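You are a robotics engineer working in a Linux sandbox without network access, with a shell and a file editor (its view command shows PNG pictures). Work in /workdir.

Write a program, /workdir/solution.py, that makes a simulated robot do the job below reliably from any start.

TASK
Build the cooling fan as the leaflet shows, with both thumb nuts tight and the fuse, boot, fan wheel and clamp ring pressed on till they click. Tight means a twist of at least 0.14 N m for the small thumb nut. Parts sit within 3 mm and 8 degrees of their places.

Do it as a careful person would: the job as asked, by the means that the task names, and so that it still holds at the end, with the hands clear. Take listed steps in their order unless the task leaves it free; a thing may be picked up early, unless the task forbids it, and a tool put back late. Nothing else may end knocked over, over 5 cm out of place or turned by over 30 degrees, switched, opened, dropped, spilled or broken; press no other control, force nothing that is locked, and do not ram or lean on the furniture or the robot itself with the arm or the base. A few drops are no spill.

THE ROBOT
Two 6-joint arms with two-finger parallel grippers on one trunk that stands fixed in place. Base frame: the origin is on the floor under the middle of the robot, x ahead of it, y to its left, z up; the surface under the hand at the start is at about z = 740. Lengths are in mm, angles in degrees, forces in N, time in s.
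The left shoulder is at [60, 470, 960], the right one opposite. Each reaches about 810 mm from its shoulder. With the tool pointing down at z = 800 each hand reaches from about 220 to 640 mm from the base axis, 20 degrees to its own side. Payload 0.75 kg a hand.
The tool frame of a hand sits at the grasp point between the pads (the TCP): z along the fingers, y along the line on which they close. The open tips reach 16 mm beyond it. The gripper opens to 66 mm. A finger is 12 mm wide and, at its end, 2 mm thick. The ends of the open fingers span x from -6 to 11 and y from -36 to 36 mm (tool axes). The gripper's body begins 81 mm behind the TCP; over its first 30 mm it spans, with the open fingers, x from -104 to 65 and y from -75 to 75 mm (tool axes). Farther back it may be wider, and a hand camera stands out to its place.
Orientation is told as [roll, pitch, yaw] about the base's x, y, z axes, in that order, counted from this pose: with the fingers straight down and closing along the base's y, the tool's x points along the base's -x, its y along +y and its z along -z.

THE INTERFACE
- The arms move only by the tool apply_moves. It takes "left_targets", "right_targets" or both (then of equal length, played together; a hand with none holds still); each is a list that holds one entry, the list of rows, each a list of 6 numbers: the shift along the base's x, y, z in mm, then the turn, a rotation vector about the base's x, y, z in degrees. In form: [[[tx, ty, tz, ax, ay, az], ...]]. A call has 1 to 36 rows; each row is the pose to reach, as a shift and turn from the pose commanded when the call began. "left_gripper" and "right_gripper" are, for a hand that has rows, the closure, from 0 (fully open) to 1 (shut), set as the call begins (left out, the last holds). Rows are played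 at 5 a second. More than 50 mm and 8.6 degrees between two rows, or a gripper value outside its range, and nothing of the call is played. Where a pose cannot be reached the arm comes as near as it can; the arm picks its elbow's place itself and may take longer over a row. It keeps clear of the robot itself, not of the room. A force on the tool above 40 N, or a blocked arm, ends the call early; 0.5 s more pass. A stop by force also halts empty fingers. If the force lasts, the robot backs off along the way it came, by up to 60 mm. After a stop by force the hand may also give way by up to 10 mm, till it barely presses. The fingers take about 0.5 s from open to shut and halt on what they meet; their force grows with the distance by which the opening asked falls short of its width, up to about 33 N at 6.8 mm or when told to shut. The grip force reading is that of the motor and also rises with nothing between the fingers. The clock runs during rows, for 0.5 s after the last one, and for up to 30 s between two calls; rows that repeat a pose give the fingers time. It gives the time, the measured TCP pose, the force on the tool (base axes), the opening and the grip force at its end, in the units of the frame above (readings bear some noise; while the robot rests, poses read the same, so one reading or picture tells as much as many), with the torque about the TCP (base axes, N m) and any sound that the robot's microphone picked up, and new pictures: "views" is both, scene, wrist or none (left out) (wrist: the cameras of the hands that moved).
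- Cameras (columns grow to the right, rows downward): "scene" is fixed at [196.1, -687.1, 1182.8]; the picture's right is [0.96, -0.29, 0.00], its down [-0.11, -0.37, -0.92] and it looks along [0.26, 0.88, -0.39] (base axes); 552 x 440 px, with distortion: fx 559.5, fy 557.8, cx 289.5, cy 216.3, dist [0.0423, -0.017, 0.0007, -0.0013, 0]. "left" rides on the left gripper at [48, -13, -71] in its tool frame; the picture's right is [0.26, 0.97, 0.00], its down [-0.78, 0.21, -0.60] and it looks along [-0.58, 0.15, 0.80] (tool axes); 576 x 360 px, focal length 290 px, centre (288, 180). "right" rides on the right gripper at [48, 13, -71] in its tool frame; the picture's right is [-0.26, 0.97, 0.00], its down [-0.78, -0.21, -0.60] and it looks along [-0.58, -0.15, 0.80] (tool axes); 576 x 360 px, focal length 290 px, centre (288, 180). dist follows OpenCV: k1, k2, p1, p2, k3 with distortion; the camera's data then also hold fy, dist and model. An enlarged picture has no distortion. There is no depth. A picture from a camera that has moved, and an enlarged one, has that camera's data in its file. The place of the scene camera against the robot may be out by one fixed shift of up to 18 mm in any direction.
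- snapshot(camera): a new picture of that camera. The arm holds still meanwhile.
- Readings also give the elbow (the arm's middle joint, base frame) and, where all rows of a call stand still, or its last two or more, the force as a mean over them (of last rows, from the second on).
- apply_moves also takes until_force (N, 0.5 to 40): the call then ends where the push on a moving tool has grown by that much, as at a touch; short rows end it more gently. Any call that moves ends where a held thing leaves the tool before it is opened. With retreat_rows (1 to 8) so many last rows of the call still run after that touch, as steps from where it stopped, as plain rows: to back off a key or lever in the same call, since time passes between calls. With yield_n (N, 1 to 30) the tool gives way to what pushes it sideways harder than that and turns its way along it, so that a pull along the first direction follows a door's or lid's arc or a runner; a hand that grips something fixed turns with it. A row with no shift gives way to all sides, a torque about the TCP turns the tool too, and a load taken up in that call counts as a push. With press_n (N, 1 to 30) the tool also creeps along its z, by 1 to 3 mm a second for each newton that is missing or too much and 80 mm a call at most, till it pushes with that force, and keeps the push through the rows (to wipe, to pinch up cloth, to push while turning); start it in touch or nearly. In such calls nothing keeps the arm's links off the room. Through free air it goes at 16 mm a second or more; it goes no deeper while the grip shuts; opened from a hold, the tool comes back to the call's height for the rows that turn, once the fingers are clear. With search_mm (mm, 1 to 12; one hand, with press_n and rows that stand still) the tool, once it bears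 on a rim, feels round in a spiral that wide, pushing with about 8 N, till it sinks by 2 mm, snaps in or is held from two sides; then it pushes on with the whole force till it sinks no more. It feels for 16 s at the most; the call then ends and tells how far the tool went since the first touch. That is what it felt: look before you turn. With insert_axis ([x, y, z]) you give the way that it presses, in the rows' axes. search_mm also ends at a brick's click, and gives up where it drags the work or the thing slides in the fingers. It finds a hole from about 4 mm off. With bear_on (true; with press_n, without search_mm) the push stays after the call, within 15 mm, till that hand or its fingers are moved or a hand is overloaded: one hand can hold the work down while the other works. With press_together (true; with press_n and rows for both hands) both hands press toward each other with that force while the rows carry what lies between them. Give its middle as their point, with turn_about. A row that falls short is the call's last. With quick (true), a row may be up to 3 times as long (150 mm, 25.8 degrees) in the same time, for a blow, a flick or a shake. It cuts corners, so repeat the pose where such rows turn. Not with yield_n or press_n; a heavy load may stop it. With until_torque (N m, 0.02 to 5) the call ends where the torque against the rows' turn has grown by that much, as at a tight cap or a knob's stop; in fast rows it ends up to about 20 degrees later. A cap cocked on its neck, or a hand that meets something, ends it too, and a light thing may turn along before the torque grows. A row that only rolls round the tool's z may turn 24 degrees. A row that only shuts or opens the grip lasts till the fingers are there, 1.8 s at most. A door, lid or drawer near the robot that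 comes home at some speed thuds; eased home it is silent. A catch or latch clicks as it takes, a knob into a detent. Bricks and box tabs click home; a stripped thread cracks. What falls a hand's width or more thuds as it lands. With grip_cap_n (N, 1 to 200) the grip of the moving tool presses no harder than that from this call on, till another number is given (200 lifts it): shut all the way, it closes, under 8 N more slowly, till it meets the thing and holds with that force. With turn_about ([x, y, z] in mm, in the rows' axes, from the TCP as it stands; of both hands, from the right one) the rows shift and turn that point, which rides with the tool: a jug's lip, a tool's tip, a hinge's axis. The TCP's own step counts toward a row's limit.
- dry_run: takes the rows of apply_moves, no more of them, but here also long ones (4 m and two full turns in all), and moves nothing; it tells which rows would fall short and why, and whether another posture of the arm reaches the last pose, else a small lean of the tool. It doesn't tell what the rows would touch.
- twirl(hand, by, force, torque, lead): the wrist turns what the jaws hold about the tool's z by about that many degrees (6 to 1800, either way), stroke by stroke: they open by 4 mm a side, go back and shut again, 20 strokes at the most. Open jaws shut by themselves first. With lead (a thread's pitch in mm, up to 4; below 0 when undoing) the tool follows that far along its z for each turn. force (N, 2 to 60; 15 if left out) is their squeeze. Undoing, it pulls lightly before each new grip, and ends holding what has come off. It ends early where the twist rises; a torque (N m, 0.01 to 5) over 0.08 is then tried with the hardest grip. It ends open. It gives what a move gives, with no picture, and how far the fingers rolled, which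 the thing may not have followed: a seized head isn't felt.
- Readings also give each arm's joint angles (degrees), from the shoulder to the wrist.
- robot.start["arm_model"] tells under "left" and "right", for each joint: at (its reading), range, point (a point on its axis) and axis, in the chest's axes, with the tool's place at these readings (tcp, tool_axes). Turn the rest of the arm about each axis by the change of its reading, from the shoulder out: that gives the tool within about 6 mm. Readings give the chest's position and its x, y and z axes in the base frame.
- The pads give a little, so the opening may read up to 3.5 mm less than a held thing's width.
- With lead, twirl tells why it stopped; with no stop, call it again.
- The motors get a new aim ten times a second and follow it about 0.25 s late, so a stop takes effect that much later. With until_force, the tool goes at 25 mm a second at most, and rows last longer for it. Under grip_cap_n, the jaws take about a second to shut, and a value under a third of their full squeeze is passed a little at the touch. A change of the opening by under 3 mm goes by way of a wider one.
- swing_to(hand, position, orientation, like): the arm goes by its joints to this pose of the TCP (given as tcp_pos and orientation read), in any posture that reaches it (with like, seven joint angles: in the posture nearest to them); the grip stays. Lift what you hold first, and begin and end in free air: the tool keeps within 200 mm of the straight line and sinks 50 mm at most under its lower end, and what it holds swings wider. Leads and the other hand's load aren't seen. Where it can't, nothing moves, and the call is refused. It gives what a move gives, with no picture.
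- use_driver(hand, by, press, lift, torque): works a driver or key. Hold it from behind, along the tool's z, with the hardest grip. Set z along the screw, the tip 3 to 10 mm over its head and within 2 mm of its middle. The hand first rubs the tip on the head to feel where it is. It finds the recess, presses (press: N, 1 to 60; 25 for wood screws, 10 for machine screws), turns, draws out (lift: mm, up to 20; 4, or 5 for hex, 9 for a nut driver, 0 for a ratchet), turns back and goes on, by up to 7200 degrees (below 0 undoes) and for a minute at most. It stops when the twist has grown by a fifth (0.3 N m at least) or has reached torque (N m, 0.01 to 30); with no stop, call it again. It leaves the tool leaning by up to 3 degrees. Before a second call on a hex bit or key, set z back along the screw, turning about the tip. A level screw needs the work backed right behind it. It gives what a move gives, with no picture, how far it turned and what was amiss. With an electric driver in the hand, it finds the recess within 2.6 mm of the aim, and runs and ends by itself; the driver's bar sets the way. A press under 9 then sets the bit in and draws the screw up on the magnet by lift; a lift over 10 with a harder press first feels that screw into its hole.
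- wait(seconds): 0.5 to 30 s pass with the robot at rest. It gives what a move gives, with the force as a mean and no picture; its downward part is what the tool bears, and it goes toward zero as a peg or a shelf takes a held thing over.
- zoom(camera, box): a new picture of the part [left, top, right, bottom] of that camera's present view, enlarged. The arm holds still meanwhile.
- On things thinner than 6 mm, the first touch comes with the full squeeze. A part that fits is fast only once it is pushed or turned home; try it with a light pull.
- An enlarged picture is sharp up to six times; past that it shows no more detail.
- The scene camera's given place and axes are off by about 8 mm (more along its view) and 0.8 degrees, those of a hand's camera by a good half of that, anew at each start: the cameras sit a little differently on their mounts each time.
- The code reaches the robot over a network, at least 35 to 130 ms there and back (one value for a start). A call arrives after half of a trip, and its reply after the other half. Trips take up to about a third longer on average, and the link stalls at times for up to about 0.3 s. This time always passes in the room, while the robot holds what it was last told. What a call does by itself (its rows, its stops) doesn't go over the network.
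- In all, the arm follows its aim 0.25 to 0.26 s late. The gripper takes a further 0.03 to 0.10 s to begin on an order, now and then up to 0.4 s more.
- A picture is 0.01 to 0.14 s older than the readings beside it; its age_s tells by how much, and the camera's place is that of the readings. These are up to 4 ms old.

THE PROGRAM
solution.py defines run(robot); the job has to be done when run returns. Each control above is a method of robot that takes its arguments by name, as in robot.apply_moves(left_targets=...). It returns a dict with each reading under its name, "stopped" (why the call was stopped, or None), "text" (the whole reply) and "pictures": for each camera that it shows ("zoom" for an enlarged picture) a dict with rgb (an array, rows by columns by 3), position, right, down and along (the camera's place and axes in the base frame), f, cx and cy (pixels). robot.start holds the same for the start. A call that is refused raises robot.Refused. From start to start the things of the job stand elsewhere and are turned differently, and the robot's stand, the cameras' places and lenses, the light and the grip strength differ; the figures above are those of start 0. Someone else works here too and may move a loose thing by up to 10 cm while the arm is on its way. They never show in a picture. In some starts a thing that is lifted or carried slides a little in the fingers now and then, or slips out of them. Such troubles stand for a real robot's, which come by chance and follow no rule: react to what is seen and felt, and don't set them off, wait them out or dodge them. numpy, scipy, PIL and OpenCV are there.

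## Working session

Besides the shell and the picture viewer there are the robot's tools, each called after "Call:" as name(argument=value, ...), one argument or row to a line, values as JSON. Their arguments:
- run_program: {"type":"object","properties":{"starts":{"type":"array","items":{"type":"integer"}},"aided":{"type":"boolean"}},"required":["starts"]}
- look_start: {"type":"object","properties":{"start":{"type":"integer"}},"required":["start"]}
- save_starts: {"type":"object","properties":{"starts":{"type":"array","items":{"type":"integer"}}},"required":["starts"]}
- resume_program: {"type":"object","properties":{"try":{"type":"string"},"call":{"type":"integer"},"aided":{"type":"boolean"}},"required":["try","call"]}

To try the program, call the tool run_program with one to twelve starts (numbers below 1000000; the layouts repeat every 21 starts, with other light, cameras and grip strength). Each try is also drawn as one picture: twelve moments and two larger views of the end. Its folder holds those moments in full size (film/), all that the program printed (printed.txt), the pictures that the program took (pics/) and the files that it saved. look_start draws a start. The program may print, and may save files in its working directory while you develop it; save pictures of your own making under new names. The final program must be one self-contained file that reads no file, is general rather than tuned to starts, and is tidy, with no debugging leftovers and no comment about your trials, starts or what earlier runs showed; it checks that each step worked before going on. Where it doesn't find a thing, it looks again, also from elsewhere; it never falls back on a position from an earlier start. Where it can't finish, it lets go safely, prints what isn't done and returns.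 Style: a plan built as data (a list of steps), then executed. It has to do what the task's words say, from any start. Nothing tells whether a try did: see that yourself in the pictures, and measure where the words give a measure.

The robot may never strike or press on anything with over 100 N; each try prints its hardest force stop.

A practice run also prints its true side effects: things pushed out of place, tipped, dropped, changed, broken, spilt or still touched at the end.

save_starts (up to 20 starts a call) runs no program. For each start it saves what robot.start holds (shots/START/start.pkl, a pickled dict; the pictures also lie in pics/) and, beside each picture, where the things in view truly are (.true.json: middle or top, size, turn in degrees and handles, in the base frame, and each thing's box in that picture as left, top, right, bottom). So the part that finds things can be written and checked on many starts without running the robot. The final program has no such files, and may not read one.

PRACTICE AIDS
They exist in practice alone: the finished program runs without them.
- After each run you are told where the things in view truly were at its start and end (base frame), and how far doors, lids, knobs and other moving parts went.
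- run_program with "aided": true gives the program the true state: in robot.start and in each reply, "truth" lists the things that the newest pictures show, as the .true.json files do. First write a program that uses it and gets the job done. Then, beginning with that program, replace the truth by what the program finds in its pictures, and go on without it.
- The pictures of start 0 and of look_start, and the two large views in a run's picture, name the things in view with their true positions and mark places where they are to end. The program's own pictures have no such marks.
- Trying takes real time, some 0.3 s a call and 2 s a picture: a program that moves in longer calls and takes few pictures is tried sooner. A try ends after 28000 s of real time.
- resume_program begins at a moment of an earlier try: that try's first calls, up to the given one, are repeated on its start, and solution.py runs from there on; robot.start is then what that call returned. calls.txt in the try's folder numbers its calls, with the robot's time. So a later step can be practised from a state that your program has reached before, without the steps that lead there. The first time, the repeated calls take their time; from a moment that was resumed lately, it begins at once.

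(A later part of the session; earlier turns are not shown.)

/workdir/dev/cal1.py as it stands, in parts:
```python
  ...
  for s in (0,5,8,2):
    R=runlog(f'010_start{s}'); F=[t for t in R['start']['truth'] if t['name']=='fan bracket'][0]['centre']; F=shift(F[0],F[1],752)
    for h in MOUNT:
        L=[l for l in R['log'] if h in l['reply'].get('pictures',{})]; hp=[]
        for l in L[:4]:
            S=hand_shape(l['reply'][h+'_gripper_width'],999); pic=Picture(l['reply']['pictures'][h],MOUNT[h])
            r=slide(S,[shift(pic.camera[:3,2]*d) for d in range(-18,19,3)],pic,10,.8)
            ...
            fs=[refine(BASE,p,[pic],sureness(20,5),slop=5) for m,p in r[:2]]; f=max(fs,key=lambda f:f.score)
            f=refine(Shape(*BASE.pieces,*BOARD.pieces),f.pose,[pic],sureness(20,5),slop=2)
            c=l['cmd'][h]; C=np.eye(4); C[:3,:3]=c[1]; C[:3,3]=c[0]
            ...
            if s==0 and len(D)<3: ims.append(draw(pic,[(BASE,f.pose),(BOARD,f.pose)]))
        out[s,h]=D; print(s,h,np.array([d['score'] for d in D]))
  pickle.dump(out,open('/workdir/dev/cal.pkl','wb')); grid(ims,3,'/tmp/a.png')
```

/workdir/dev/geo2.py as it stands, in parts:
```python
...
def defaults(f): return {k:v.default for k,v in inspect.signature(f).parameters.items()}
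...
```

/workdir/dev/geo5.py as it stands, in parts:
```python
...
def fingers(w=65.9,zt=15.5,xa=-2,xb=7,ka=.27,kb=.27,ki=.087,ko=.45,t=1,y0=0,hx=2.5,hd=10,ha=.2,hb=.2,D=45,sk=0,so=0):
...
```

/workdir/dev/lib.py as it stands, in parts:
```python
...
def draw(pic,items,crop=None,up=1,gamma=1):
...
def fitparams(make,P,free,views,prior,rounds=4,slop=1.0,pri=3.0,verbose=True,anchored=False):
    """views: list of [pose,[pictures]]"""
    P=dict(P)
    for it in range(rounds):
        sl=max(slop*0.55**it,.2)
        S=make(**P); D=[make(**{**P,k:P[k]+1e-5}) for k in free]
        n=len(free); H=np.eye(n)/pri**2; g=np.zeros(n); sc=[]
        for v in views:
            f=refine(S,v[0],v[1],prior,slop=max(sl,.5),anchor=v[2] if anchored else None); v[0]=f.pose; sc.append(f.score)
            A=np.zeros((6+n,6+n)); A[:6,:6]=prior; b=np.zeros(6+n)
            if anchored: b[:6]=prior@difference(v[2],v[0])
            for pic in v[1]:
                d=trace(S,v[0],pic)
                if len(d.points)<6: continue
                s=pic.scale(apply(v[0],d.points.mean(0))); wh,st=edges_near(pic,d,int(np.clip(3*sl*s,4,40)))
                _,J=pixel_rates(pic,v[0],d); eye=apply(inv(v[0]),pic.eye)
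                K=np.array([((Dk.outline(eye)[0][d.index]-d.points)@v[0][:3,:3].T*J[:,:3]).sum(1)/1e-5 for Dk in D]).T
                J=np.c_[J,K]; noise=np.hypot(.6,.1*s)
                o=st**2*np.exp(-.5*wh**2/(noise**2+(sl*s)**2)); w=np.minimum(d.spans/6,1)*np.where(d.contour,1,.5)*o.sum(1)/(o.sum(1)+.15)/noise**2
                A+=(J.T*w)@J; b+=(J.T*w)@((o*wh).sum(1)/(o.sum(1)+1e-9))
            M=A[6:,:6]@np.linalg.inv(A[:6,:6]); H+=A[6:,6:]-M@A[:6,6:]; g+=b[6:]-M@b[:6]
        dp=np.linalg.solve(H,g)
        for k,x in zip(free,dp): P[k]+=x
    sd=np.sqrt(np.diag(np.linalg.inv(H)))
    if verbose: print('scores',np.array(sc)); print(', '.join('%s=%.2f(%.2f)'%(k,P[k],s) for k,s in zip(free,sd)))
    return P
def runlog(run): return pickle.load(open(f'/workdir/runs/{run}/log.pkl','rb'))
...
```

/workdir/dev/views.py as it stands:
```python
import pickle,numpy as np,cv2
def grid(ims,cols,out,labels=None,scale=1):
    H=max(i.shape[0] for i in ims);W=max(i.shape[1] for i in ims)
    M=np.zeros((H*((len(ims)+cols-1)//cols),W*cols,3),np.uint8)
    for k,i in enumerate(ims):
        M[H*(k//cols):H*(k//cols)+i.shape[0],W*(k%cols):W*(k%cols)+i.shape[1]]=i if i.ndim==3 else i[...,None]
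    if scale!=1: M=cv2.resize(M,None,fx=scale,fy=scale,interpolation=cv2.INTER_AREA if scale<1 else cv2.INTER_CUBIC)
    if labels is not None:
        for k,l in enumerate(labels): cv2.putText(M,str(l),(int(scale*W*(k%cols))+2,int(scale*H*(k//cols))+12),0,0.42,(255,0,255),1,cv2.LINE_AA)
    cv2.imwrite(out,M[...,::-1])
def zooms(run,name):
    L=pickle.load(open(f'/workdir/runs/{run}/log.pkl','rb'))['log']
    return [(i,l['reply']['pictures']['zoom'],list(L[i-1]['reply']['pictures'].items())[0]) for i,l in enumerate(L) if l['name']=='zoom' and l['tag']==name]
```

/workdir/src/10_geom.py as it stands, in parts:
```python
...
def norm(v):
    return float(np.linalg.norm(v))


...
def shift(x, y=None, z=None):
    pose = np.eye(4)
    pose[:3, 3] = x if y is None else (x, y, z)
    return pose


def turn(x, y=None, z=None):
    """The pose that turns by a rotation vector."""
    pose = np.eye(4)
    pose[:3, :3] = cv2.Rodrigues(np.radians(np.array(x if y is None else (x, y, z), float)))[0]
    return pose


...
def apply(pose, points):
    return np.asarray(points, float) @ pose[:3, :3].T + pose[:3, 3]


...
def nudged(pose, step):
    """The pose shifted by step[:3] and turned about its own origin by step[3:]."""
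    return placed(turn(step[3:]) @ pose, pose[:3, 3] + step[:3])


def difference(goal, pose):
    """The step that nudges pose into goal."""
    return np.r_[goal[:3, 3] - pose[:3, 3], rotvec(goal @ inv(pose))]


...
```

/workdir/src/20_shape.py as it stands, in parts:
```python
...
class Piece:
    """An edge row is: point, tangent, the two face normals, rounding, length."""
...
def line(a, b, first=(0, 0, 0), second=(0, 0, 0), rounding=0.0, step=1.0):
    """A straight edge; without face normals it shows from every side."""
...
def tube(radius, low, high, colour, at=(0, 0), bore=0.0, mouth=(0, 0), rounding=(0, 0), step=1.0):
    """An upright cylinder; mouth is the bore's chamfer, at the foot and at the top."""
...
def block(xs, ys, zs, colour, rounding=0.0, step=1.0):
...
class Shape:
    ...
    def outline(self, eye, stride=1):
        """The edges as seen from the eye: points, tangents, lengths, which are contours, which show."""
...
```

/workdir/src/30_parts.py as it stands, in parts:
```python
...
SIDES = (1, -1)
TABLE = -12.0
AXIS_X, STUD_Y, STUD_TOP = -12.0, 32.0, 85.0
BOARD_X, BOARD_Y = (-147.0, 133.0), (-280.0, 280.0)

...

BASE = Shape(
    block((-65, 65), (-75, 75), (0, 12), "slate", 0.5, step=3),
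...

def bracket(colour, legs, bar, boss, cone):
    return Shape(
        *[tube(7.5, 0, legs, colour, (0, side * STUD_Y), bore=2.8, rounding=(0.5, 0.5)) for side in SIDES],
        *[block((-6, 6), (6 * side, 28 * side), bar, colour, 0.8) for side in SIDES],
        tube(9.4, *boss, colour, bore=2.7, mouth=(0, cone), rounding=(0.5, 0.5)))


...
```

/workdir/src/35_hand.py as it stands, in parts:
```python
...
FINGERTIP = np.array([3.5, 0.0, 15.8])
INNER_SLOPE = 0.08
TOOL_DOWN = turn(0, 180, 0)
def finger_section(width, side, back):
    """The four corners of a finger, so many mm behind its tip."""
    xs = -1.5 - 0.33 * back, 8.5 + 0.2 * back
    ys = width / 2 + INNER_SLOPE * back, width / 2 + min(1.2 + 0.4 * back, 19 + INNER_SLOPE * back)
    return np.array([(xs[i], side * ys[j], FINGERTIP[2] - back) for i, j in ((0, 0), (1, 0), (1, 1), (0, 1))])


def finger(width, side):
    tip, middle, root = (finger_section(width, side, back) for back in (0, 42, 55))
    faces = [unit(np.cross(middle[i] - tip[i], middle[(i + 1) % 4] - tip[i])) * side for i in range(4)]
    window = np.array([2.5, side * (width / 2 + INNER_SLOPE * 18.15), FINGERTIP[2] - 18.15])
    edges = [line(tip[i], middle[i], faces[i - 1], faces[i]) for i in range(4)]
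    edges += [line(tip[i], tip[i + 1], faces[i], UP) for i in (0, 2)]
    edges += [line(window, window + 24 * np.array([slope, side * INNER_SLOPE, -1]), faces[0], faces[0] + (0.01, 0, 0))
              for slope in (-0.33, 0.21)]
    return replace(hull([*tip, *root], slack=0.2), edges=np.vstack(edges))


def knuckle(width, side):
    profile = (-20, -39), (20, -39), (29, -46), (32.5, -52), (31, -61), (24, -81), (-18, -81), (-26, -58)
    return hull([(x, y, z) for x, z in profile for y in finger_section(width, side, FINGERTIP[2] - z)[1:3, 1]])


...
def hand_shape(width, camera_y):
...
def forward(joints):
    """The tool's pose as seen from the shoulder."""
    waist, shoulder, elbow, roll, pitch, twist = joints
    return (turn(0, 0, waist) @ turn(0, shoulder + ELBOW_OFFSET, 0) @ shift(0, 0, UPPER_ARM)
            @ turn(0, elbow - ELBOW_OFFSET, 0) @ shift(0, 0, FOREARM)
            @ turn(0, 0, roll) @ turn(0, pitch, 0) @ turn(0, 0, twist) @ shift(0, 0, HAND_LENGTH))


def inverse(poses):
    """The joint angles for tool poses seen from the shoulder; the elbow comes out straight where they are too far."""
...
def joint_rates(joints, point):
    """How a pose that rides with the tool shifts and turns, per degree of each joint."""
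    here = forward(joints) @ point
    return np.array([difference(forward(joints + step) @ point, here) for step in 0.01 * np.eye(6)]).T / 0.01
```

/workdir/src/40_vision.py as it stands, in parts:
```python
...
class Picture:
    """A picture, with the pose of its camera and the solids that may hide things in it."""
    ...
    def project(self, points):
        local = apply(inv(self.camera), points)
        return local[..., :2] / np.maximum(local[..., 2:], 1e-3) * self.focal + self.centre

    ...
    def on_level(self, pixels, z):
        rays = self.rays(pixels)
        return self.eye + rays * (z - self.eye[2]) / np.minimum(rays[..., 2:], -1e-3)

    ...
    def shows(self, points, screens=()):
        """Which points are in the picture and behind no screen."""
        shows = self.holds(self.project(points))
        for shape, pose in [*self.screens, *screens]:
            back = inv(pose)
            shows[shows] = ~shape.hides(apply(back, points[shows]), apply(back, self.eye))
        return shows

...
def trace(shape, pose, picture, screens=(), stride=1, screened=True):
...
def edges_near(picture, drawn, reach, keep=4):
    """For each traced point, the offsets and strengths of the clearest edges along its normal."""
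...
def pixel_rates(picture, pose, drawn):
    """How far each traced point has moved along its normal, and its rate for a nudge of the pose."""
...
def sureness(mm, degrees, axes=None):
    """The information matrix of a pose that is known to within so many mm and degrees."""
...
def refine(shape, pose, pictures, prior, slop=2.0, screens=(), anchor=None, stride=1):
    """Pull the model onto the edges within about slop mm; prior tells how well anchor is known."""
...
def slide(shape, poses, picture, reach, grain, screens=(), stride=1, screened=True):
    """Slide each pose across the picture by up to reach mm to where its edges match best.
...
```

```bash
cd /workdir/dev && sed -i "s/'%s=%.2f(%.2f)'/'%s=%.3f(%.2f)'/" lib.py && cat > geo6.py <<'EOF'
from geo5 import *
def kit(hb=12,px0=-42,px1=50,py=55,hp=16,sx=-12,sy=32,top=85,bx0=20,bx1=34,by=12,bz=30,cx=56,cy=66,cr=3.5,ch=13.5,X0=-147,X1=133,Y=280,rim=3,T=-12,bx=65,b0=0,sr=2.2):
    P=[block((-bx,bx),(-75,75),(b0,hb),'slate',0,step=4),block((px0,px1),(-py,py),(hb-2,hp),'cream',step=4),block((bx0,bx1),(-by,by),(hp-1,bz),'cream',step=3),block((X0,X1),(-Y,Y),(T,0),'g',step=8)]
    C=[(X0+rim,-Y+rim,0),(X1-rim,-Y+rim,0),(X1-rim,Y-rim,0),(X0+rim,Y-rim,0)]
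    P.append(Piece(np.vstack([line(C[i-1],C[i],step=8) for i in range(4)])))
    for s in(-1,1):
        P+=[tube(sr,hp,68,'steel',(sx,s*sy),step=3),tube(2.5,68,top,'steel',(sx,s*sy),rounding=(0,1),step=2)]
        for t in(-1,1): P.append(tube(cr,hb-2,ch,'steel',(t*cx,s*cy),step=2))
    return Shape(*P)
if __name__=='__main__':
  out=pickle.load(open('cal.pkl','rb')); P=defaults(kit); S=kit(); V=[]
  for k,D in out.items():
    row=[]
    for fs in(.97,.98,.99,1,1.01,1.02,1.03):
        sc=[]
        for d in D[:14]:
            pic=Picture(d['pic'],d['cam'],[(hand_shape(65.9,999),inv(d['F'])@d['true'])]); pic.focal*=fs
            f=refine(S,np.eye(4),[pic],sureness(20,5),slop=3); sc.append(f.score)
            if fs==1: V.append([f.pose,[pic]])
        row.append(np.mean(sc))
    print(k,np.array(row)*100)
  P=fitparams(kit,P,list(P),V,sureness(20,5),rounds=4,slop=1.5)
  S=kit(**P)
  grid([draw(v[1][0],[(S,v[0])],up=1.5) for v in V[2:6]],2,'/tmp/a.png')
EOF
time python geo6.py
```

```text
(0, 'left') [60.04 63.14 63.42 62.74 61.93 60.67 57.35]
(0, 'right') [63.78 66.52 67.28 66.97 66.3  65.39 62.44]
(5, 'left') [63.26 64.9  65.62 65.66 64.78 63.2  60.1 ]
(5, 'right') [69.3  71.69 72.26 72.05 71.43 70.52 68.63]
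(8, 'left') [60.32 63.16 65.4  64.98 64.4  62.94 60.06]
(8, 'right') [61.98 64.9  64.53 64.37 63.45 62.09 60.64]
(2, 'left') [57.01 59.63 60.51 60.37 60.01 58.22 56.03]
(2, 'right') [67.23 70.77 71.05 70.77 70.22 68.7  65.7 ]
scores [0.67 0.68 0.59 0.63 0.54 0.66 0.52 0.7  0.62 0.69 0.72 0.72 0.66 0.68 0.69 0.72 0.7  0.74 0.69 0.72 0.7  0.66 0.69 0.72 0.68 0.72 0.7  0.74 0.63 0.69 0.67 0.58 0.61 0.74 0.69 0.75 0.72 0.75 0.65
 0.75 0.7  0.7  0.74 0.78 0.72 0.77 0.7  0.73 0.74 0.75 0.74 0.77 0.73 0.79 0.73 0.75 0.66 0.65 0.64 0.65 0.62 0.68 0.62 0.74 0.69 0.74 0.61 0.68 0.64 0.7  0.66 0.72 0.67 0.7  0.67 0.69 0.7  0.67
 0.68 0.69 0.62 0.72 0.65 0.64 0.64 0.67 0.6  0.67 0.7  0.69 0.64 0.69 0.51 0.74 0.63 0.71 0.56 0.63 0.77 0.8  0.8  0.78 0.67 0.78 0.65 0.75 0.71 0.8  0.7  0.78 0.75 0.79]
hb=13.426(0.04), px0=-42.254(0.03), px1=50.367(0.03), py=55.162(0.02), hp=17.562(0.04), sx=-11.841(0.03), sy=32.099(0.01), top=84.814(0.07), bx0=20.219(0.06), bx1=34.342(0.07), by=11.632(0.04), bz=31.613(0.07), cx=56.111(0.04), cy=66.197(0.03), cr=3.511(0.02), ch=15.097(0.06), X0=-146.656(0.04), X1=132.407(0.07), Y=278.900(0.08), rim=2.291(0.02), T=-10.917(0.05), bx=64.815(0.02), b0=1.792(0.05), sr=2.225(0.01)
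real	0m36.146s
user	0m35.668s
sys	0m0.616s
```

View /tmp/a.png

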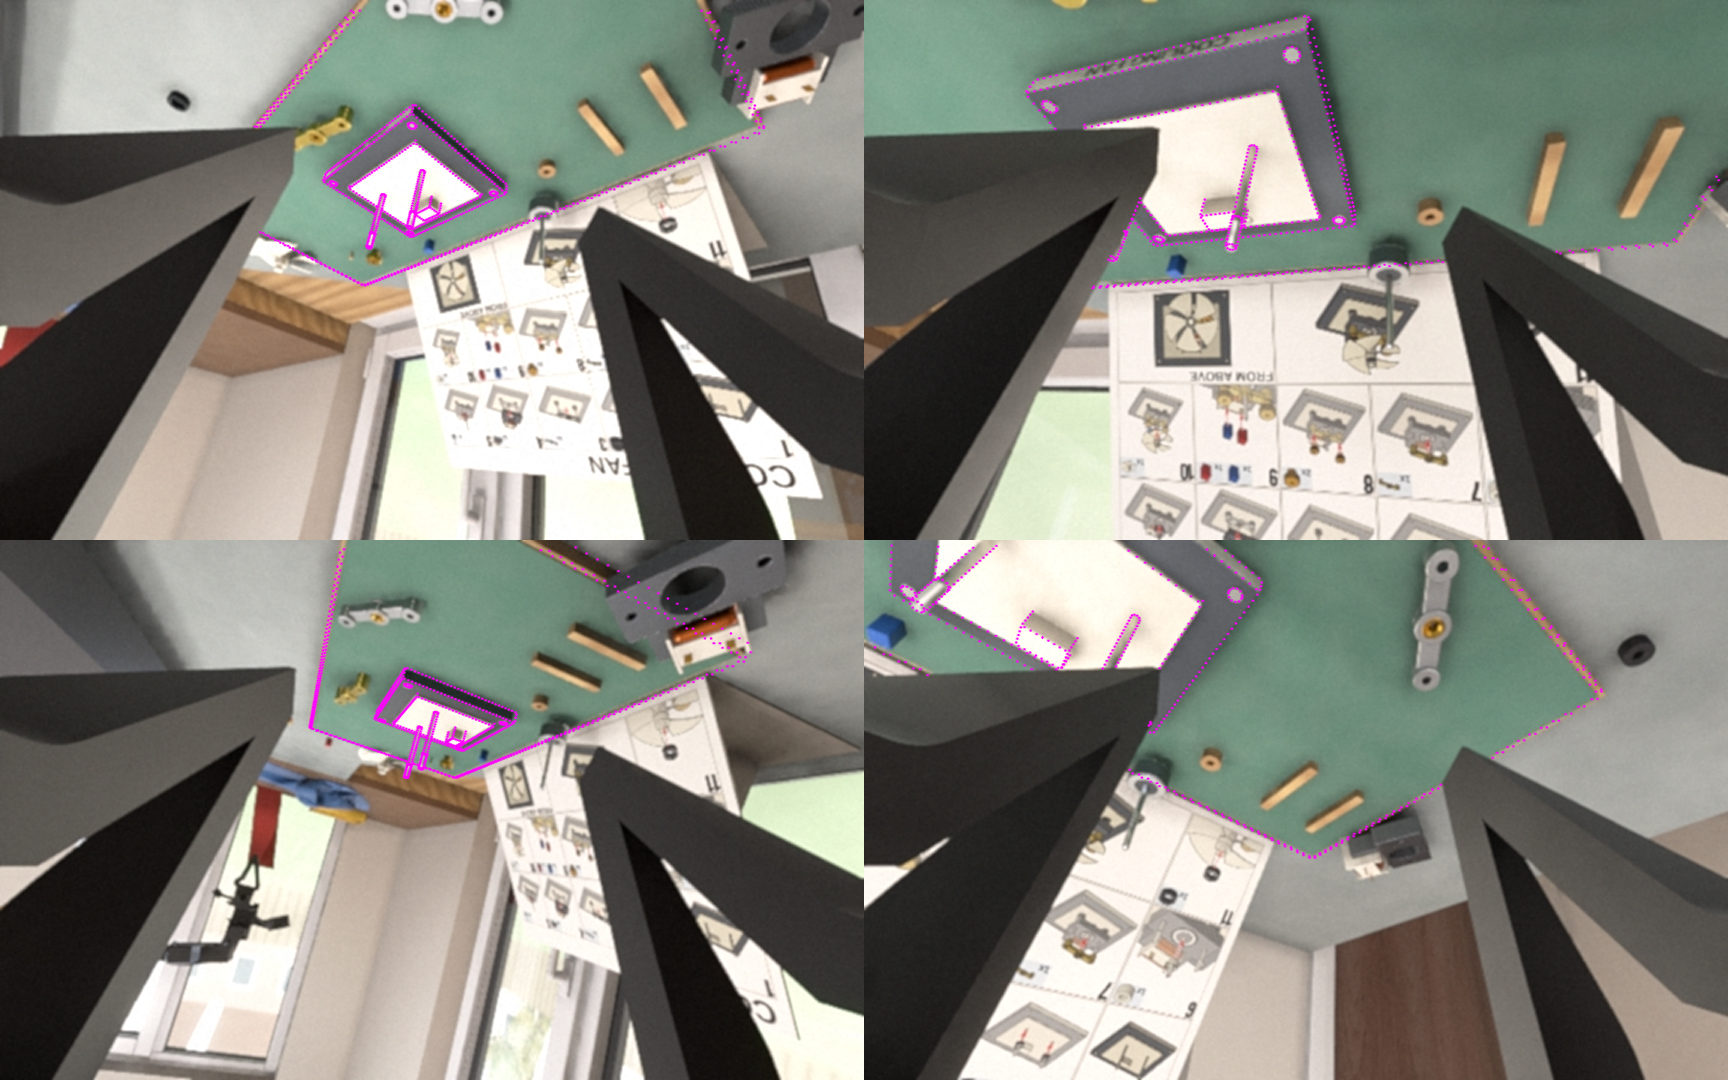

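```bash
cd /workdir/dev && time python - <<'EOF'
from geo6 import *
out=pickle.load(open('cal.pkl','rb'))
d=out[0,'left'][3]; pic=Picture(d['pic'],d['cam'])
for n,p,z in (('holder',(1430,214),8),('r1a',(1553,142),12),('r1b',(1538,222),12),('r2a',(1672,127),12),('r2b',(1631,214),12)): print(n,pic.on_level((np.array(p)-[864,0])/1.5,z))
d=out[0,'left'][1]; pic=Picture(d['pic'],d['cam']); print('peg',pic.on_level(np.array([1303-1152,399-360]),0))
import geo6
def kit2(X0=-147,X1=133,Y=280,rim=3,T=-12,zt=0,zm=0,ro=1.5,top=85,hp=16,bz=30,ch=13.5,tc=1):
    S=kit(top=top,hp=hp,bz=bz,ch=ch); P=list(S.pieces); P[3]=block((X0,X1),(-Y,Y),(T,zt),'g',ro,step=8)
    C=[(X0+rim,-Y+rim,zm),(X1-rim,-Y+rim,zm),(X1-rim,Y-rim,zm),(X0+rim,Y-rim,zm)]
    P[4]=Piece(np.vstack([line(C[i-1],C[i],step=8) for i in range(4)])); return Shape(*P)
V=[]
for k,D in out.items():
    for d in D[:14]: V.append([np.eye(4),[Picture(d['pic'],d['cam'],[(hand_shape(65.9,999),inv(d['F'])@d['true'])])]])
P=defaults(kit2)
P=fitparams(kit2,P,[k for k in P if k not in('tc','ro')],V,sureness(20,5),rounds=6,slop=2)
EOF
```

```text
holder [ 66.84 123.65   8.  ]
r1a [ 16.29 183.4   12.  ]
r1b [ 79.9  187.18  12.  ]
r2a [ 16.78 234.04  12.  ]
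r2b [ 80.25 236.63  12.  ]
peg [  57.2  -202.65    0.  ]
scores [0.68 0.7  0.62 0.64 0.57 0.65 0.56 0.73 0.61 0.7  0.75 0.74 0.68 0.68 0.71 0.71 0.69 0.75 0.71 0.72 0.74 0.7  0.7  0.73 0.75 0.72 0.72 0.73 0.63 0.71 0.67 0.62 0.63 0.77 0.7  0.74 0.72 0.76 0.67
 0.75 0.66 0.72 0.76 0.78 0.74 0.8  0.75 0.76 0.74 0.78 0.75 0.78 0.76 0.83 0.73 0.76 0.69 0.68 0.67 0.68 0.64 0.68 0.67 0.77 0.71 0.75 0.63 0.7  0.66 0.72 0.64 0.78 0.68 0.71 0.69 0.63 0.73 0.7
 0.71 0.7  0.62 0.73 0.68 0.65 0.65 0.71 0.62 0.68 0.73 0.74 0.65 0.71 0.53 0.79 0.65 0.76 0.58 0.66 0.77 0.83 0.82 0.74 0.72 0.82 0.7  0.78 0.74 0.8  0.73 0.84 0.8  0.83]
X0=-146.941(0.03), X1=134.689(0.06), Y=280.505(0.08), rim=2.504(0.02), T=-14.064(0.07), zt=-3.394(0.05), zm=-2.096(0.04), top=83.313(0.06), hp=16.013(0.02), bz=30.184(0.05), ch=13.434(0.04)
real	0m23.487s
user	0m23.316s
sys	0m0.340s
```

```bash
cd /workdir/dev && python - <<'EOF'
from geo6 import *
out=pickle.load(open('cal.pkl','rb'))
ims=[]
for k,D in out.items():
    best=[]
    for d in D:
        pic=Picture(d['pic'],d['cam'],[(hand_shape(65.9,999),inv(d['F'])@d['true'])])
        for s in SIDES:
            p=np.array([[-12,32*s,85.],[-12,32*s,66.]])
            if pic.shows(p).all(): best.append((norm(np.diff(pic.project(p),axis=0)),pic,p))
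    _,pic,p=max(best,key=lambda b:b[0]); c=pic.project(p).mean(0)
    im=draw(pic,[(BASE,np.eye(4))],up=6); ims.append(cv2.getRectSubPix(im,(200,400),tuple(map(float,c*6))))
grid(ims,8,'/tmp/a.png')
EOF
```

```text
(no output)
```

View /tmp/a.png

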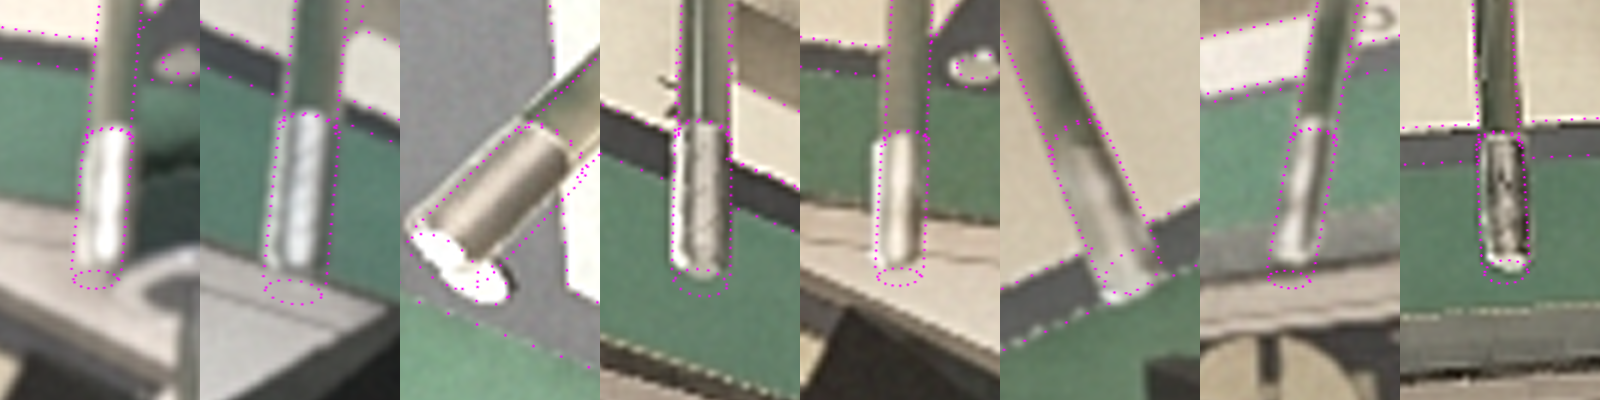

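```bash
cd /workdir/dev && cat > geo7.py <<'EOF'
from geo6 import *
out=pickle.load(open('cal.pkl','rb'))
def kit2(X0=-147,X1=133,Y=280,rim=3,T=-12,zt=0,zm=0,rx0=13,rx1=83,ry0=185,ry1=235,rw=3.5,rh=12,hx=68,hy=124,hr=8,hh=8,gx=58,gy=-200,gh=12,gr=2.5):
    S=kit(hb=14,b0=2,hp=18,bz=32,ch=15.5); P=list(S.pieces); P[3]=block((X0,X1),(-Y,Y),(T,zt),'g',.5,step=8)
    C=[(X0+rim,-Y+rim,zm),(X1-rim,-Y+rim,zm),(X1-rim,Y-rim,zm),(X0+rim,Y-rim,zm)]
    P[4]=Piece(np.vstack([line(C[i-1],C[i],step=8) for i in range(4)]))
    P+=[block((rx0,rx1),(y-rw,y+rw),(0,rh),'wood',step=4) for y in(ry0,ry1)]+[tube(hr,0,hh,'wood',(hx,hy),bore=2.8,step=2),tube(gr,0,gh,'wood',(gx,gy),step=2)]
    return Shape(*P)
V=[]
for k,D in out.items():
    for d in D[:20]: V.append([shift(0,0,-2),[Picture(d['pic'],d['cam'],[(hand_shape(65.9,999),inv(d['F'])@d['true'])])]])
P=defaults(kit2)
P=fitparams(kit2,P,[k for k in P if k not in('tc','gr')],V,sureness(20,5),rounds=6,slop=2.5)
print(np.mean([v[0][:3,3] for v in V],0))
# fingers, jointly over openings
from scipy.optimize import least_squares
data=[]
for s in (0,5,8,2):
    R=runlog(f'010_start{s}')
    for h in MOUNT:
        data.append([(l['reply'][h+'_gripper_width'],Picture(l['reply']['pictures'][h],MOUNT[h])) for l in R['log'] if h in l['reply'].get('pictures',{})][:4])
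P=defaults(fingers); P.update(zt=15.8,xa=-1.5,xb=8.5,ka=.33,kb=.2,ki=.08,ko=.4,t=1.2,hd=18.15,ha=.33,hb=.21,D=40)
free=['xb','ka','kb','ki','ko','t','y0','hx','hd','ha','hb']
S=fingers(**P); poses=[max([refine(S,p,[g[3][1]],sureness(4,.3),anchor=np.eye(4),slop=1.5) for m,p in slide(S,[shift(g[3][1].camera[:3,2]*d) for d in range(-18,19,3)],g[3][1],10,.8)[:2]],key=lambda f:f.score).pose for g in data]
for it in range(8):
    n=len(free); H=np.zeros((n+48,n+48)); b=np.zeros(n+48)
    for gi,g in enumerate(data):
        idx=np.r_[np.arange(n),n+6*gi+np.arange(6)]; pr=sureness(6,.3); H[np.ix_(idx[n:],idx[n:])]+=pr; b[idx[n:]]+=pr@difference(np.eye(4),poses[gi])
        for w,pic in g:
            S=fingers(**{**P,'w':w}); d=trace(S,poses[gi],pic); wh,st=edges_near(pic,d,6); _,J=pixel_rates(pic,poses[gi],d); eye=apply(inv(poses[gi]),pic.eye)
            K=np.array([((fingers(**{**P,'w':w,k:P[k]+1e-5}).outline(eye)[0][d.index]-d.points)*J[:,:3]).sum(1)/1e-5 for k in free]).T
            J=np.c_[K,J]; o=st**2*np.exp(-.5*wh**2/(2 if it>2 else 6)); ww=o.sum(1)/(o.sum(1)+.15)*np.where(d.contour,1,.3)
            H[np.ix_(idx,idx)]+=(J.T*ww)@J; b[idx]+=(J.T*ww)@((o*wh).sum(1)/(o.sum(1)+1e-9))
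    x=np.linalg.solve(H,b)
    for k,v in zip(free,x): P[k]+=v
    poses=[nudged(p,x[n+6*i:n+6*i+6]) for i,p in enumerate(poses)]
print({k:round(P[k],4) for k in free}); print(np.array([difference(p,np.eye(4)) for p in poses]))
EOF
time python geo7.py | tail -11
```

```text
X0=-146.899(0.02), X1=134.663(0.05), Y=280.681(0.05), rim=2.385(0.02), T=-12.137(0.05), zt=-2.145(0.03), zm=-0.467(0.03), rx0=16.624(0.11), rx1=87.483(0.10), ry0=185.750(0.04), ry1=236.136(0.05), rw=4.064(0.02), rh=8.805(0.04), hx=68.656(0.05), hy=122.443(0.04), hr=7.661(0.03), hh=10.101(0.06), gx=58.881(0.10), gy=-200.918(0.08), gh=11.422(0.15)
[ 0.2  -0.37 -1.69]
{'xb': np.float64(8.58), 'ka': np.float64(0.3607), 'kb': np.float64(0.1947), 'ki': np.float64(0.0999), 'ko': np.float64(0.4534), 't': np.float64(1.4367), 'y0': np.float64(-0.0555), 'hx': np.float64(2.2716), 'hd': np.float64(17.7163), 'ha': np.float64(0.357), 'hb': np.float64(0.196)}
[[ 4.78  1.02 -1.79 -0.54 -0.02  0.06]
 [ 1.9   2.69 -6.68 -0.19  0.06  0.56]
 [-0.38  3.   -5.9  -0.   -0.29  0.76]
 [-0.71  1.96 -3.14 -0.12  0.11  0.49]
 [-0.62  2.95  3.53  0.06 -0.43 -0.36]
 [ 0.63  1.55 -1.52  0.63  0.13  0.34]
 [-2.43 -1.17 -4.6  -0.54  0.14  0.04]
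 [-2.39  3.13  5.92 -0.21  0.01 -0.23]]
real	0m54.067s
user	0m53.273s
sys	0m0.892s
```

```bash
cd /workdir && python - <<'EOF'
p='src/30_parts.py'; s=open(p).read()
a=s.index("BASE = Shape("); b=s.index("def bracket(")
s=s[:a]+'''def base():
    studs = [(AXIS_X, side * STUD_Y) for side in SIDES]
    return Shape(
        block((-65, 65), (-75, 75), (2, 14), "slate", 0.3, step=3),
        block((-42.2, 50.2), (-55.1, 55.1), (12, 18), "cream", step=3),
        block((20, 34), (-11.8, 11.8), (17, 32), "cream", step=2),
        *[tube(2.25, 18, 70, "steel", at, step=1.5) for at in studs],
        *[tube(2.5, 70, STUD_TOP, "steel", at, rounding=(0, 0.8)) for at in studs],
        *[tube(3.5, 12, 15.5, "steel", (56 * a, 66 * b), step=2) for a in SIDES for b in SIDES])


def board():
    mat = [(x, y, -0.3) for x, y in ((-144.5, -278.2), (132, -278.2), (132, 278.2), (-144.5, 278.2))]
    return Shape(
        block(BOARD_X, BOARD_Y, (TABLE - 0.5, -0.3), "green", 1.5, step=6),
        Piece(np.vstack([line(mat[i - 1], mat[i], step=6) for i in range(4)])),
        *[block((16.5, 87.5), (y - 4, y + 4), (0, 9), "wood", step=2) for y in (186, 236)],
        tube(7.7, 0, 10, "wood", ROTOR_HOLDER, bore=2.8, step=1.5),
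        tube(2.4, 0, 12, "wood", (59, -201), step=1.5))


BASE, BOARD = base(), board()


'''+s[b:]
s=s.replace("BOARD_X, BOARD_Y = (-147.0, 133.0), (-280.0, 280.0)","BOARD_X, BOARD_Y = (-147.0, 134.0), (-280.5, 280.5)\nROTOR_HOLDER = (68.5, 122.5)")
open(p,'w').write(s)
p='src/35_hand.py'; s=open(p).read()
s=s.replace("INNER_SLOPE = 0.08","INNER_SLOPE = 0.1").replace("-1.5 - 0.33 * back, 8.5 + 0.2 * back","-1.5 - 0.36 * back, 8.55 + 0.195 * back").replace("min(1.2 + 0.4 * back, 19 + INNER_SLOPE * back)","min(1.4 + 0.453 * back, 21 + INNER_SLOPE * back)")
s=s.replace("np.array([2.5, side * (width / 2 + INNER_SLOPE * 18.15), FINGERTIP[2] - 18.15])","np.array([2.3, side * (width / 2 + INNER_SLOPE * 17.7), FINGERTIP[2] - 17.7])").replace("(-0.33, 0.21)","(-0.36, 0.195)")
s=s.replace("(20, -39), (29, -46), (32.5, -52), (31, -61)","(19, -39), (27, -46), (30, -52), (29, -61)")
open(p,'w').write(s)
p='dev/cal1.py'; s=open(p).read()
s=s.replace("f=refine(Shape(*BASE.pieces,*BOARD.pieces),f.pose,[pic],sureness(20,5),slop=2)","f=refine(KIT,f.pose,[pic],sureness(20,5),slop=4); f=refine(KIT,f.pose,[pic],sureness(20,5),slop=2)").replace("if __name__","KIT=Shape(*BASE.pieces,*BOARD.pieces)\nif __name__").replace("; print(s,h,np.array([d['score'] for d in D]))","")
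open(p,'w').write(s)
EOF
cd dev; python cal1.py; cat > cal2.py <<'EOF'
from cal1 import *
out=pickle.load(open('cal.pkl','rb'))
def torques(q):
    def pts(q):
        A=turn(0,0,q[0])@turn(0,q[1]+11.2,0)@shift(0,0,305); B=A@turn(0,q[2]-11.2,0)@shift(0,0,300); C=forward(q)@shift(0,0,-120)
        return 1.0*A[2,3]+.5*B[2,3]+.75*C[2,3]
    return -np.array([(pts(q+d)-pts(q))/np.radians(.01) for d in .01*np.eye(6)])*9.81e-3
if __name__=='__main__':
  for k,D in out.items():
    Qr=np.array([inverse(d['read']) for d in D])
    E=np.array([difference(d['true'],d['read']) for d in D]); J=np.array([joint_rates(q,np.eye(4)) for q in Qr]); tq=np.array([torques(q) for q in Qr])
    sg=np.sign(np.diff(Qr,axis=0,prepend=Qr[:1]))
    print(k,'raw',E.mean(0),E.std(0))
    W=np.array([1,1,1,3,3,3])
    Ts=np.array([np.kron(np.eye(2),d['read'][:3,:3]) for d in D]); B=np.tile(np.eye(6)[:,:3],(len(D),1,1))
    for name,A,pr in (('off',J,[2]*6),('off+tool',np.concatenate([J,Ts],2),[2]*6+[1]*6),('+flex',np.concatenate([J,Ts,(J*tq[:,None])[...,1:5]],2),[2]*6+[1]*6+[1]*4),
       ('+sign',np.concatenate([J,Ts,(J*tq[:,None])[...,1:5],(J*np.tanh(tq/.02)[:,None])[...,3:5],J*sg[:,None],B],2),[2]*6+[1]*6+[1]*12+[3]*3)):
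        w=np.ones(len(D))
        for it in range(6):
            AA=(A*W[:,None]*w[:,None,None]).reshape(-1,A.shape[2]); x=np.linalg.solve(AA.T@AA+.3*np.diag(1/np.array(pr)**2.),AA.T@(E*W*w[:,None]).ravel()); r=E-A@x; w=1/np.sqrt(1+((r*W)**2).sum(1)/6)
        print('   ',name,np.median(np.abs(r),0)*1.48,x if name in('off','+sign') else '')
EOF
python cal2.py
```

```text
0 left 49.9 [ 4.71  1.03 -1.54 -0.49 -0.06  0.05] 0.9
0 left 33.0 [ 4.62  1.06 -1.38 -0.58 -0.05 -0.01] 0.89
0 left 20.0 [ 4.65  1.06 -1.5  -0.57 -0.06 -0.03] 0.86
0 left 65.6 [ 4.68  1.06 -1.45 -0.45 -0.05  0.1 ] 0.87
0 right 49.9 [ 1.86  2.68 -6.5  -0.25  0.04  0.52] 0.89
0 right 33.0 [ 1.77  2.64 -6.38 -0.18  0.01  0.57] 0.88
0 right 20.0 [ 1.72  2.64 -6.3  -0.13 -0.02  0.63] 0.88
0 right 65.8 [ 1.78  2.64 -6.32 -0.24  0.08  0.51] 0.9
5 left 50.0 [-0.52  2.98 -5.54 -0.19 -0.3   0.57] 0.91
5 left 33.0 [-0.6   3.02 -5.42 -0.23 -0.3   0.43] 0.9
5 left 20.0 [-0.85  3.22 -4.76  0.05 -0.25  0.86] 0.9
5 left 65.8 [-0.51  2.97 -5.53 -0.17 -0.28  0.61] 0.91
5 right 50.0 [-0.83  1.94 -2.82 -0.14  0.09  0.48] 0.92
5 right 33.0 [-0.87  1.93 -2.75 -0.09  0.07  0.54] 0.91
5 right 20.0 [-0.93  1.91 -2.69 -0.09  0.04  0.6 ] 0.91
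5 right 65.6 [-0.8   1.92 -2.85 -0.18  0.1   0.43] 0.92
(0, 'left') raw [ 0.93  0.77 -0.16  0.39  0.65  1.61] [1.77 1.01 1.46 0.44 1.14 0.37]
    off [1.53 0.56 0.99 0.14 0.38 0.16] [-0.17  0.22 -0.27  0.83  0.46 -2.33]
    off+tool [1.52 0.81 1.19 0.13 0.34 0.15] 
    +flex [1.31 0.65 0.94 0.16 0.3  0.14] 
    +sign [0.97 0.32 0.95 0.11 0.34 0.14] [-0.67  0.13  0.51  0.85  0.24 -2.22  0.36 -0.42 -0.32 -0.17 -0.22 -0.56  0.01 -0.08 -0.24  0.21  0.03  0.02 -0.    0.02 -0.   -0.01 -0.01  0.01  4.49  2.29  2.3 ]
(0, 'right') raw [-3.04  4.75 -2.33 -1.69 -2.08 -1.65] [2.19 6.46 3.85 1.72 1.81 1.1 ]
    off [1.45 0.62 0.96 0.19 0.38 0.26] [ 1.84  0.37 -0.29 -4.51 -0.97  4.63]
    off+tool [1.15 0.63 0.98 0.24 0.3  0.15] 
    +flex [1.18 0.63 1.35 0.21 0.32 0.14] 
    +sign [1.07 0.7  1.11 0.17 0.33 0.13] [ 1.57  0.27  0.62 -4.3  -0.91  3.44  0.75  0.21 -0.64  0.33 -0.02  0.86  0.05 -0.32  0.3   0.03 -0.07 -0.05  0.03  0.03  0.03  0.04 -0.04 -0.01 -1.97  1.12  1.79]
(5, 'left') raw [ 0.09  1.39 -1.88  2.14  0.82  1.03] [3.56 3.42 2.88 0.95 1.39 1.26]
    off [1.22 1.62 1.55 0.39 0.3  0.3 ] [-0.45  0.95 -1.44  2.45  2.47 -2.68]
    off+tool [1.01 1.76 1.46 0.19 0.2  0.12] 
    +flex [0.72 1.42 0.76 0.27 0.15 0.12] 
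    +sign [0.48 0.52 0.72 0.18 0.17 0.13] [-0.72 -0.08 -0.03  2.28  2.22 -2.24 -0.35 -0.24 -0.71 -0.3   0.16 -0.56  0.01 -0.    0.01 -0.1   0.    0.01  0.01 -0.03 -0.03 -0.01 -0.02 -0.01  6.33 -1.28 -1.58]
(5, 'right') raw [-1.29  2.11  1.05  0.12 -0.21 -1.79] [1.34 1.58 1.19 0.74 0.66 0.28]
    off [0.71 0.73 0.84 0.22 0.28 0.18] [ 0.52 -0.27  0.32 -0.8  -0.66  2.63]
    off+tool [0.5  0.6  0.73 0.12 0.17 0.15] 
    +flex [0.55 0.62 0.64 0.11 0.16 0.15] 
    +sign [0.46 0.38 0.56 0.06 0.13 0.11] [ 0.44  0.45 -1.16 -0.73 -0.5   2.02  0.28  0.26 -1.04  0.18 -0.15  0.51 -0.01  0.21  0.12 -0.52 -0.    0.05 -0.04  0.01  0.02 -0.06 -0.01 -0.08 -1.78 -0.87  1.33]
(8, 'left') raw [ 3.65  3.55  2.8  -0.93  2.19  0.91] [3.53 1.72 2.26 0.63 0.61 0.38]
    off [2.08 1.03 1.32 0.19 0.62 0.22] [ 1.06  0.08 -0.43 -2.07  1.18  0.46]
    off+tool [1.54 1.14 1.22 0.24 0.42 0.18] 
    +flex [1.62 1.02 1.5  0.37 0.42 0.13] 
    +sign [1.25 0.53 1.7  0.2  0.4  0.14] [-0.15  0.65  1.39 -1.97  0.83 -0.56 -0.08 -0.49  1.52 -0.08 -0.02 -0.14 -0.01 -0.48  0.53 -0.13 -0.07  0.01 -0.02 -0.03  0.   -0.11  0.01 -0.03  8.08  8.26  6.62]
(8, 'right') raw [-0.84  4.09  0.38 -0.46 -1.52 -0.36] [1.83 2.65 2.15 1.   0.84 0.52]
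    off [1.25 1.03 1.33 0.23 0.24 0.14] [ 1.   -0.18  0.27 -1.84 -1.29  1.83]
    off+tool [1.08 0.73 1.27 0.22 0.25 0.16] 
    +flex [0.81 0.6  0.95 0.23 0.27 0.19] 
    +sign [0.73 0.5  0.81 0.19 0.22 0.16] [ 1.02  0.53 -1.2  -1.82 -1.4   1.48  0.65  0.43  0.4   0.15 -0.05  0.37 -0.01  0.27 -0.03  0.12 -0.02 -0.04  0.01  0.02  0.    0.   -0.05  0.02 -1.2  -1.87  3.67]
(2, 'left') raw [-7.57 -6.68  4.66 -2.35 -2.25  2.98] [3.63 5.72 4.46 1.95 1.49 1.41]
    off [3.95 4.41 3.93 0.56 1.46 0.39] [-1.42 -2.07  3.24  1.27 -4.85 -4.6 ]
    off+tool [1.92 3.27 2.92 0.68 0.43 0.11] 
    +flex [1.21 2.96 1.36 0.31 0.36 0.16] 
    +sign [0.88 0.75 0.82 0.1  0.26 0.15] [ -0.29   0.4   -2.32   1.15  -3.38  -3.02  -0.73  -1.06   1.13  -0.12  -0.12  -0.75  -0.04   0.41  -0.05  -0.32   0.05  -0.12   0.01   0.05   0.02  -0.08  -0.02  -0.11 -18.01   1.99  -2.38]
(2, 'right') raw [-0.51 -2.96  2.81  1.94  0.22 -0.75] [1.15 1.8  3.47 0.62 1.   0.54]
    off [1.08 0.96 2.   0.16 0.57 0.16] [-0.91 -0.69  0.95  2.48 -0.49 -0.87]
    off+tool [0.63 1.2  1.62 0.28 0.23 0.08] 
    +flex [0.54 1.07 0.83 0.17 0.31 0.13] 
    +sign [0.88 0.69 0.98 0.12 0.25 0.1 ] [-0.84 -0.29 -1.7   2.49 -0.09 -0.6  -0.86  1.4   0.61  0.29 -0.19 -0.15 -0.01  0.51  0.2   0.38  0.   -0.1   0.04  0.05  0.08  0.01  0.   -0.02 -1.34 -3.16 -1.04]
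```

```bash
cd /workdir/dev && python - <<'EOF'
from cal2 import *
res={}
for k,D in out.items():
    Qr=np.array([inverse(d['read']) for d in D])
    E=np.array([difference(d['true'],d['read']) for d in D]); J=np.array([joint_rates(q,np.eye(4)) for q in Qr]); tq=np.array([torques(q) for q in Qr])
    W=np.array([1,1,1,3,3,3])
    Ts=np.array([np.kron(np.eye(2),d['read'][:3,:3]) for d in D]); B=np.tile(np.eye(6)[:,:3],(len(D),1,1))
    Br=np.array([np.array([difference(turn(a*.01)@d['read'],d['read'])*100 for a in np.eye(3)[:2]]).T for d in D])
    blocks=dict(o=(J,2),b=(B,10),r=(Br,1),t=(Ts,1),f=((J*tq[:,None])[...,1:5],1),g=(J*np.radians(Qr-Qr.mean(0))[:,None],1))
    for name in ('ob','obr','obt','obf','obg','obtf','obtfg','obrtfg'):
        A=np.concatenate([blocks[c][0] for c in name],2); pr=np.concatenate([[blocks[c][1]]*blocks[c][0].shape[2] for c in name]); w=np.ones(len(D))
        for it in range(6):
            AA=(A*W[:,None]*w[:,None,None]).reshape(-1,A.shape[2]); x=np.linalg.solve(AA.T@AA+.3*np.diag(1/np.array(pr)**2.),AA.T@(E*W*w[:,None]).ravel()); r=E-A@x; w=1/np.sqrt(1+((r*W)**2).sum(1)/6)
        res.setdefault(name,[]).append(r)
        if name=='obtf': print(k,x)
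for n,r in res.items(): r=np.array(r); print(n,np.median(np.abs(r[:,::2]),(0,1))*1.48,np.median(np.abs(r[:,1::2]),(0,1))*1.48)
print('lag')
for k,D in out.items():
    Qr=np.array([inverse(d['read']) for d in D]);Qc=np.array([inverse(d['cmd']) for d in D]); tq=np.array([torques(q) for q in Qr])[1:]; sg=np.sign(np.diff(Qr,axis=0)); L=(Qr-Qc)[1:]; s=''
    for j in range(6):
        A=np.c_[np.ones(25),sg[:,j],tq[:,j]]; x=np.linalg.solve(A.T@A+1e-3*np.eye(3),A.T@L[:,j]); s+=' |%s %.2f'%(x if 0<j<5 else x[:2],(L[:,j]-A@x).std())
    print(k,s)
print(tq.mean(0),tq.std(0))
EOF
```

```text
(0, 'left') [-0.69  0.09  0.56  0.83  0.25 -2.23  4.66  2.42  2.4   0.42 -0.45 -0.19 -0.19 -0.22 -0.56  0.01 -0.1  -0.05  0.31]
(0, 'right') [ 1.53  0.53  0.46 -4.28 -1.04  3.39 -2.52  1.02  3.19  0.32  0.18 -0.56  0.35 -0.15  0.85  0.04 -0.28  0.26  0.08]
(5, 'left') [-0.75 -0.07 -0.11  2.28  2.23 -2.27  6.55 -1.06 -1.77 -0.35 -0.27 -0.83 -0.31  0.17 -0.57  0.    0.02  0.01 -0.04]
(5, 'right') [ 0.47  0.38 -0.66 -0.72 -0.51  2.05 -1.47 -1.05  1.59  0.19  0.32 -0.67  0.18 -0.15  0.51 -0.01  0.1   0.22 -0.14]
(8, 'left') [-0.21  0.77  1.44 -1.97  0.75 -0.6   8.58  8.56  8.03 -0.26 -0.52  2.08 -0.11 -0.14 -0.15 -0.02 -0.45  1.    0.11]
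(8, 'right') [ 1.02  0.52 -0.93 -1.82 -1.49  1.47 -1.24 -1.96  4.28  0.53  0.49  0.55  0.14 -0.1   0.37 -0.    0.21  0.03  0.3 ]
(2, 'left') [ -0.23   0.35  -2.34   1.13  -3.48  -2.96 -18.38   1.46  -2.36  -0.68  -1.     0.89  -0.09  -0.09  -0.74  -0.03   0.42   0.24  -0.65]
(2, 'right') [-0.86 -0.19 -1.53  2.52 -0.21 -0.64 -1.53 -2.96 -0.72 -1.06  1.28  0.04  0.31 -0.23 -0.16 -0.01  0.49  0.3  -0.12]
ob [1.28 0.81 1.42 0.17 0.3  0.22] [0.63 0.52 0.75 0.18 0.27 0.11]
obr [1.23 0.92 1.26 0.17 0.3  0.18] [0.61 0.46 0.64 0.19 0.23 0.09]
obt [1.05 0.79 1.33 0.19 0.27 0.16] [0.54 0.44 0.69 0.13 0.2  0.08]
obf [1.18 0.88 1.45 0.15 0.32 0.21] [0.59 0.49 0.76 0.18 0.25 0.1 ]
obg [1.15 0.72 1.3  0.17 0.33 0.17] [0.62 0.43 0.69 0.18 0.23 0.14]
obtf [1.03 0.88 1.28 0.18 0.27 0.17] [0.55 0.43 0.73 0.12 0.21 0.09]
obtfg [1.04 0.81 1.1  0.18 0.25 0.14] [0.61 0.4  0.61 0.13 0.18 0.09]
obrtfg [1.05 0.77 0.93 0.13 0.27 0.14] [0.59 0.47 0.61 0.11 0.19 0.11]
lag
(0, 'left')  |[ 0.   -0.11] 0.22 |[-0.78 -0.77  0.22] 0.32 |[ 1.34 -0.31 -0.46] 0.40 |[ 0.04 -0.35  0.34] 0.28 |[ 0.81 -0.06  0.8 ] 0.17 |[-0.04 -0.59] 0.43
(0, 'right')  |[-0.08  0.  ] 0.16 |[-4.89 -1.28  0.72] 1.57 |[-22.29   1.     5.51] 2.83 |[ 0.39 -0.18  3.68] 0.45 |[ 2.15  0.55 -0.15] 1.49 |[-0.11 -0.95] 0.77
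(5, 'left')  |[-0.03 -0.02] 0.14 |[-1.33 -0.7   0.28] 0.37 |[ 2.76 -0.33 -1.01] 0.47 |[-0.1  -0.31  2.78] 0.70 |[ 1.19 -0.14  0.94] 0.28 |[ 0.05 -0.72] 0.93
(5, 'right')  |[-0.06  0.04] 0.11 |[-2.12 -0.97  0.35] 0.31 |[-0.1  -0.22 -0.08] 0.59 |[ 0.26 -0.3   1.82] 0.39 |[ 1.1  -0.13 -0.62] 0.40 |[-0.3  -0.56] 0.58
(8, 'left')  |[ 0.12 -0.02] 0.16 |[-0.76 -0.82  0.15] 0.56 |[ 0.05 -0.7  -0.04] 0.67 |[ 0.06 -0.33  2.06] 0.63 |[ 1.11 -0.24 -1.22] 0.51 |[-0.03 -0.59] 0.76
(8, 'right')  |[-0.13 -0.01] 0.19 |[-0.35 -0.91  0.1 ] 0.40 |[-3.27 -0.36  0.91] 0.77 |[ 0.25 -0.23  0.87] 0.39 |[ 0.99 -0.29 -1.85] 0.56 |[-0.44 -0.44] 0.50
(2, 'left')  |[0.15 0.02] 0.16 |[-1.9  -0.8   0.31] 0.58 |[ 0.56 -0.32 -0.21] 0.68 |[-0.02 -0.67  1.28] 1.26 |[ 0.96 -0.11  0.74] 0.48 |[ 0.12 -0.91] 1.23
(2, 'right')  |[0.01 0.05] 0.12 |[-0.88 -0.67  0.23] 0.39 |[ 0.58 -0.15 -0.4 ] 0.68 |[ 0.05 -0.25  0.87] 0.28 |[ 1.18 -0.08  0.38] 0.41 |[-0.01 -0.61] 0.48
[ 0.    8.42  3.67 -0.08  0.08 -0.  ] [0.   1.56 0.15 0.19 0.13 0.  ]
```

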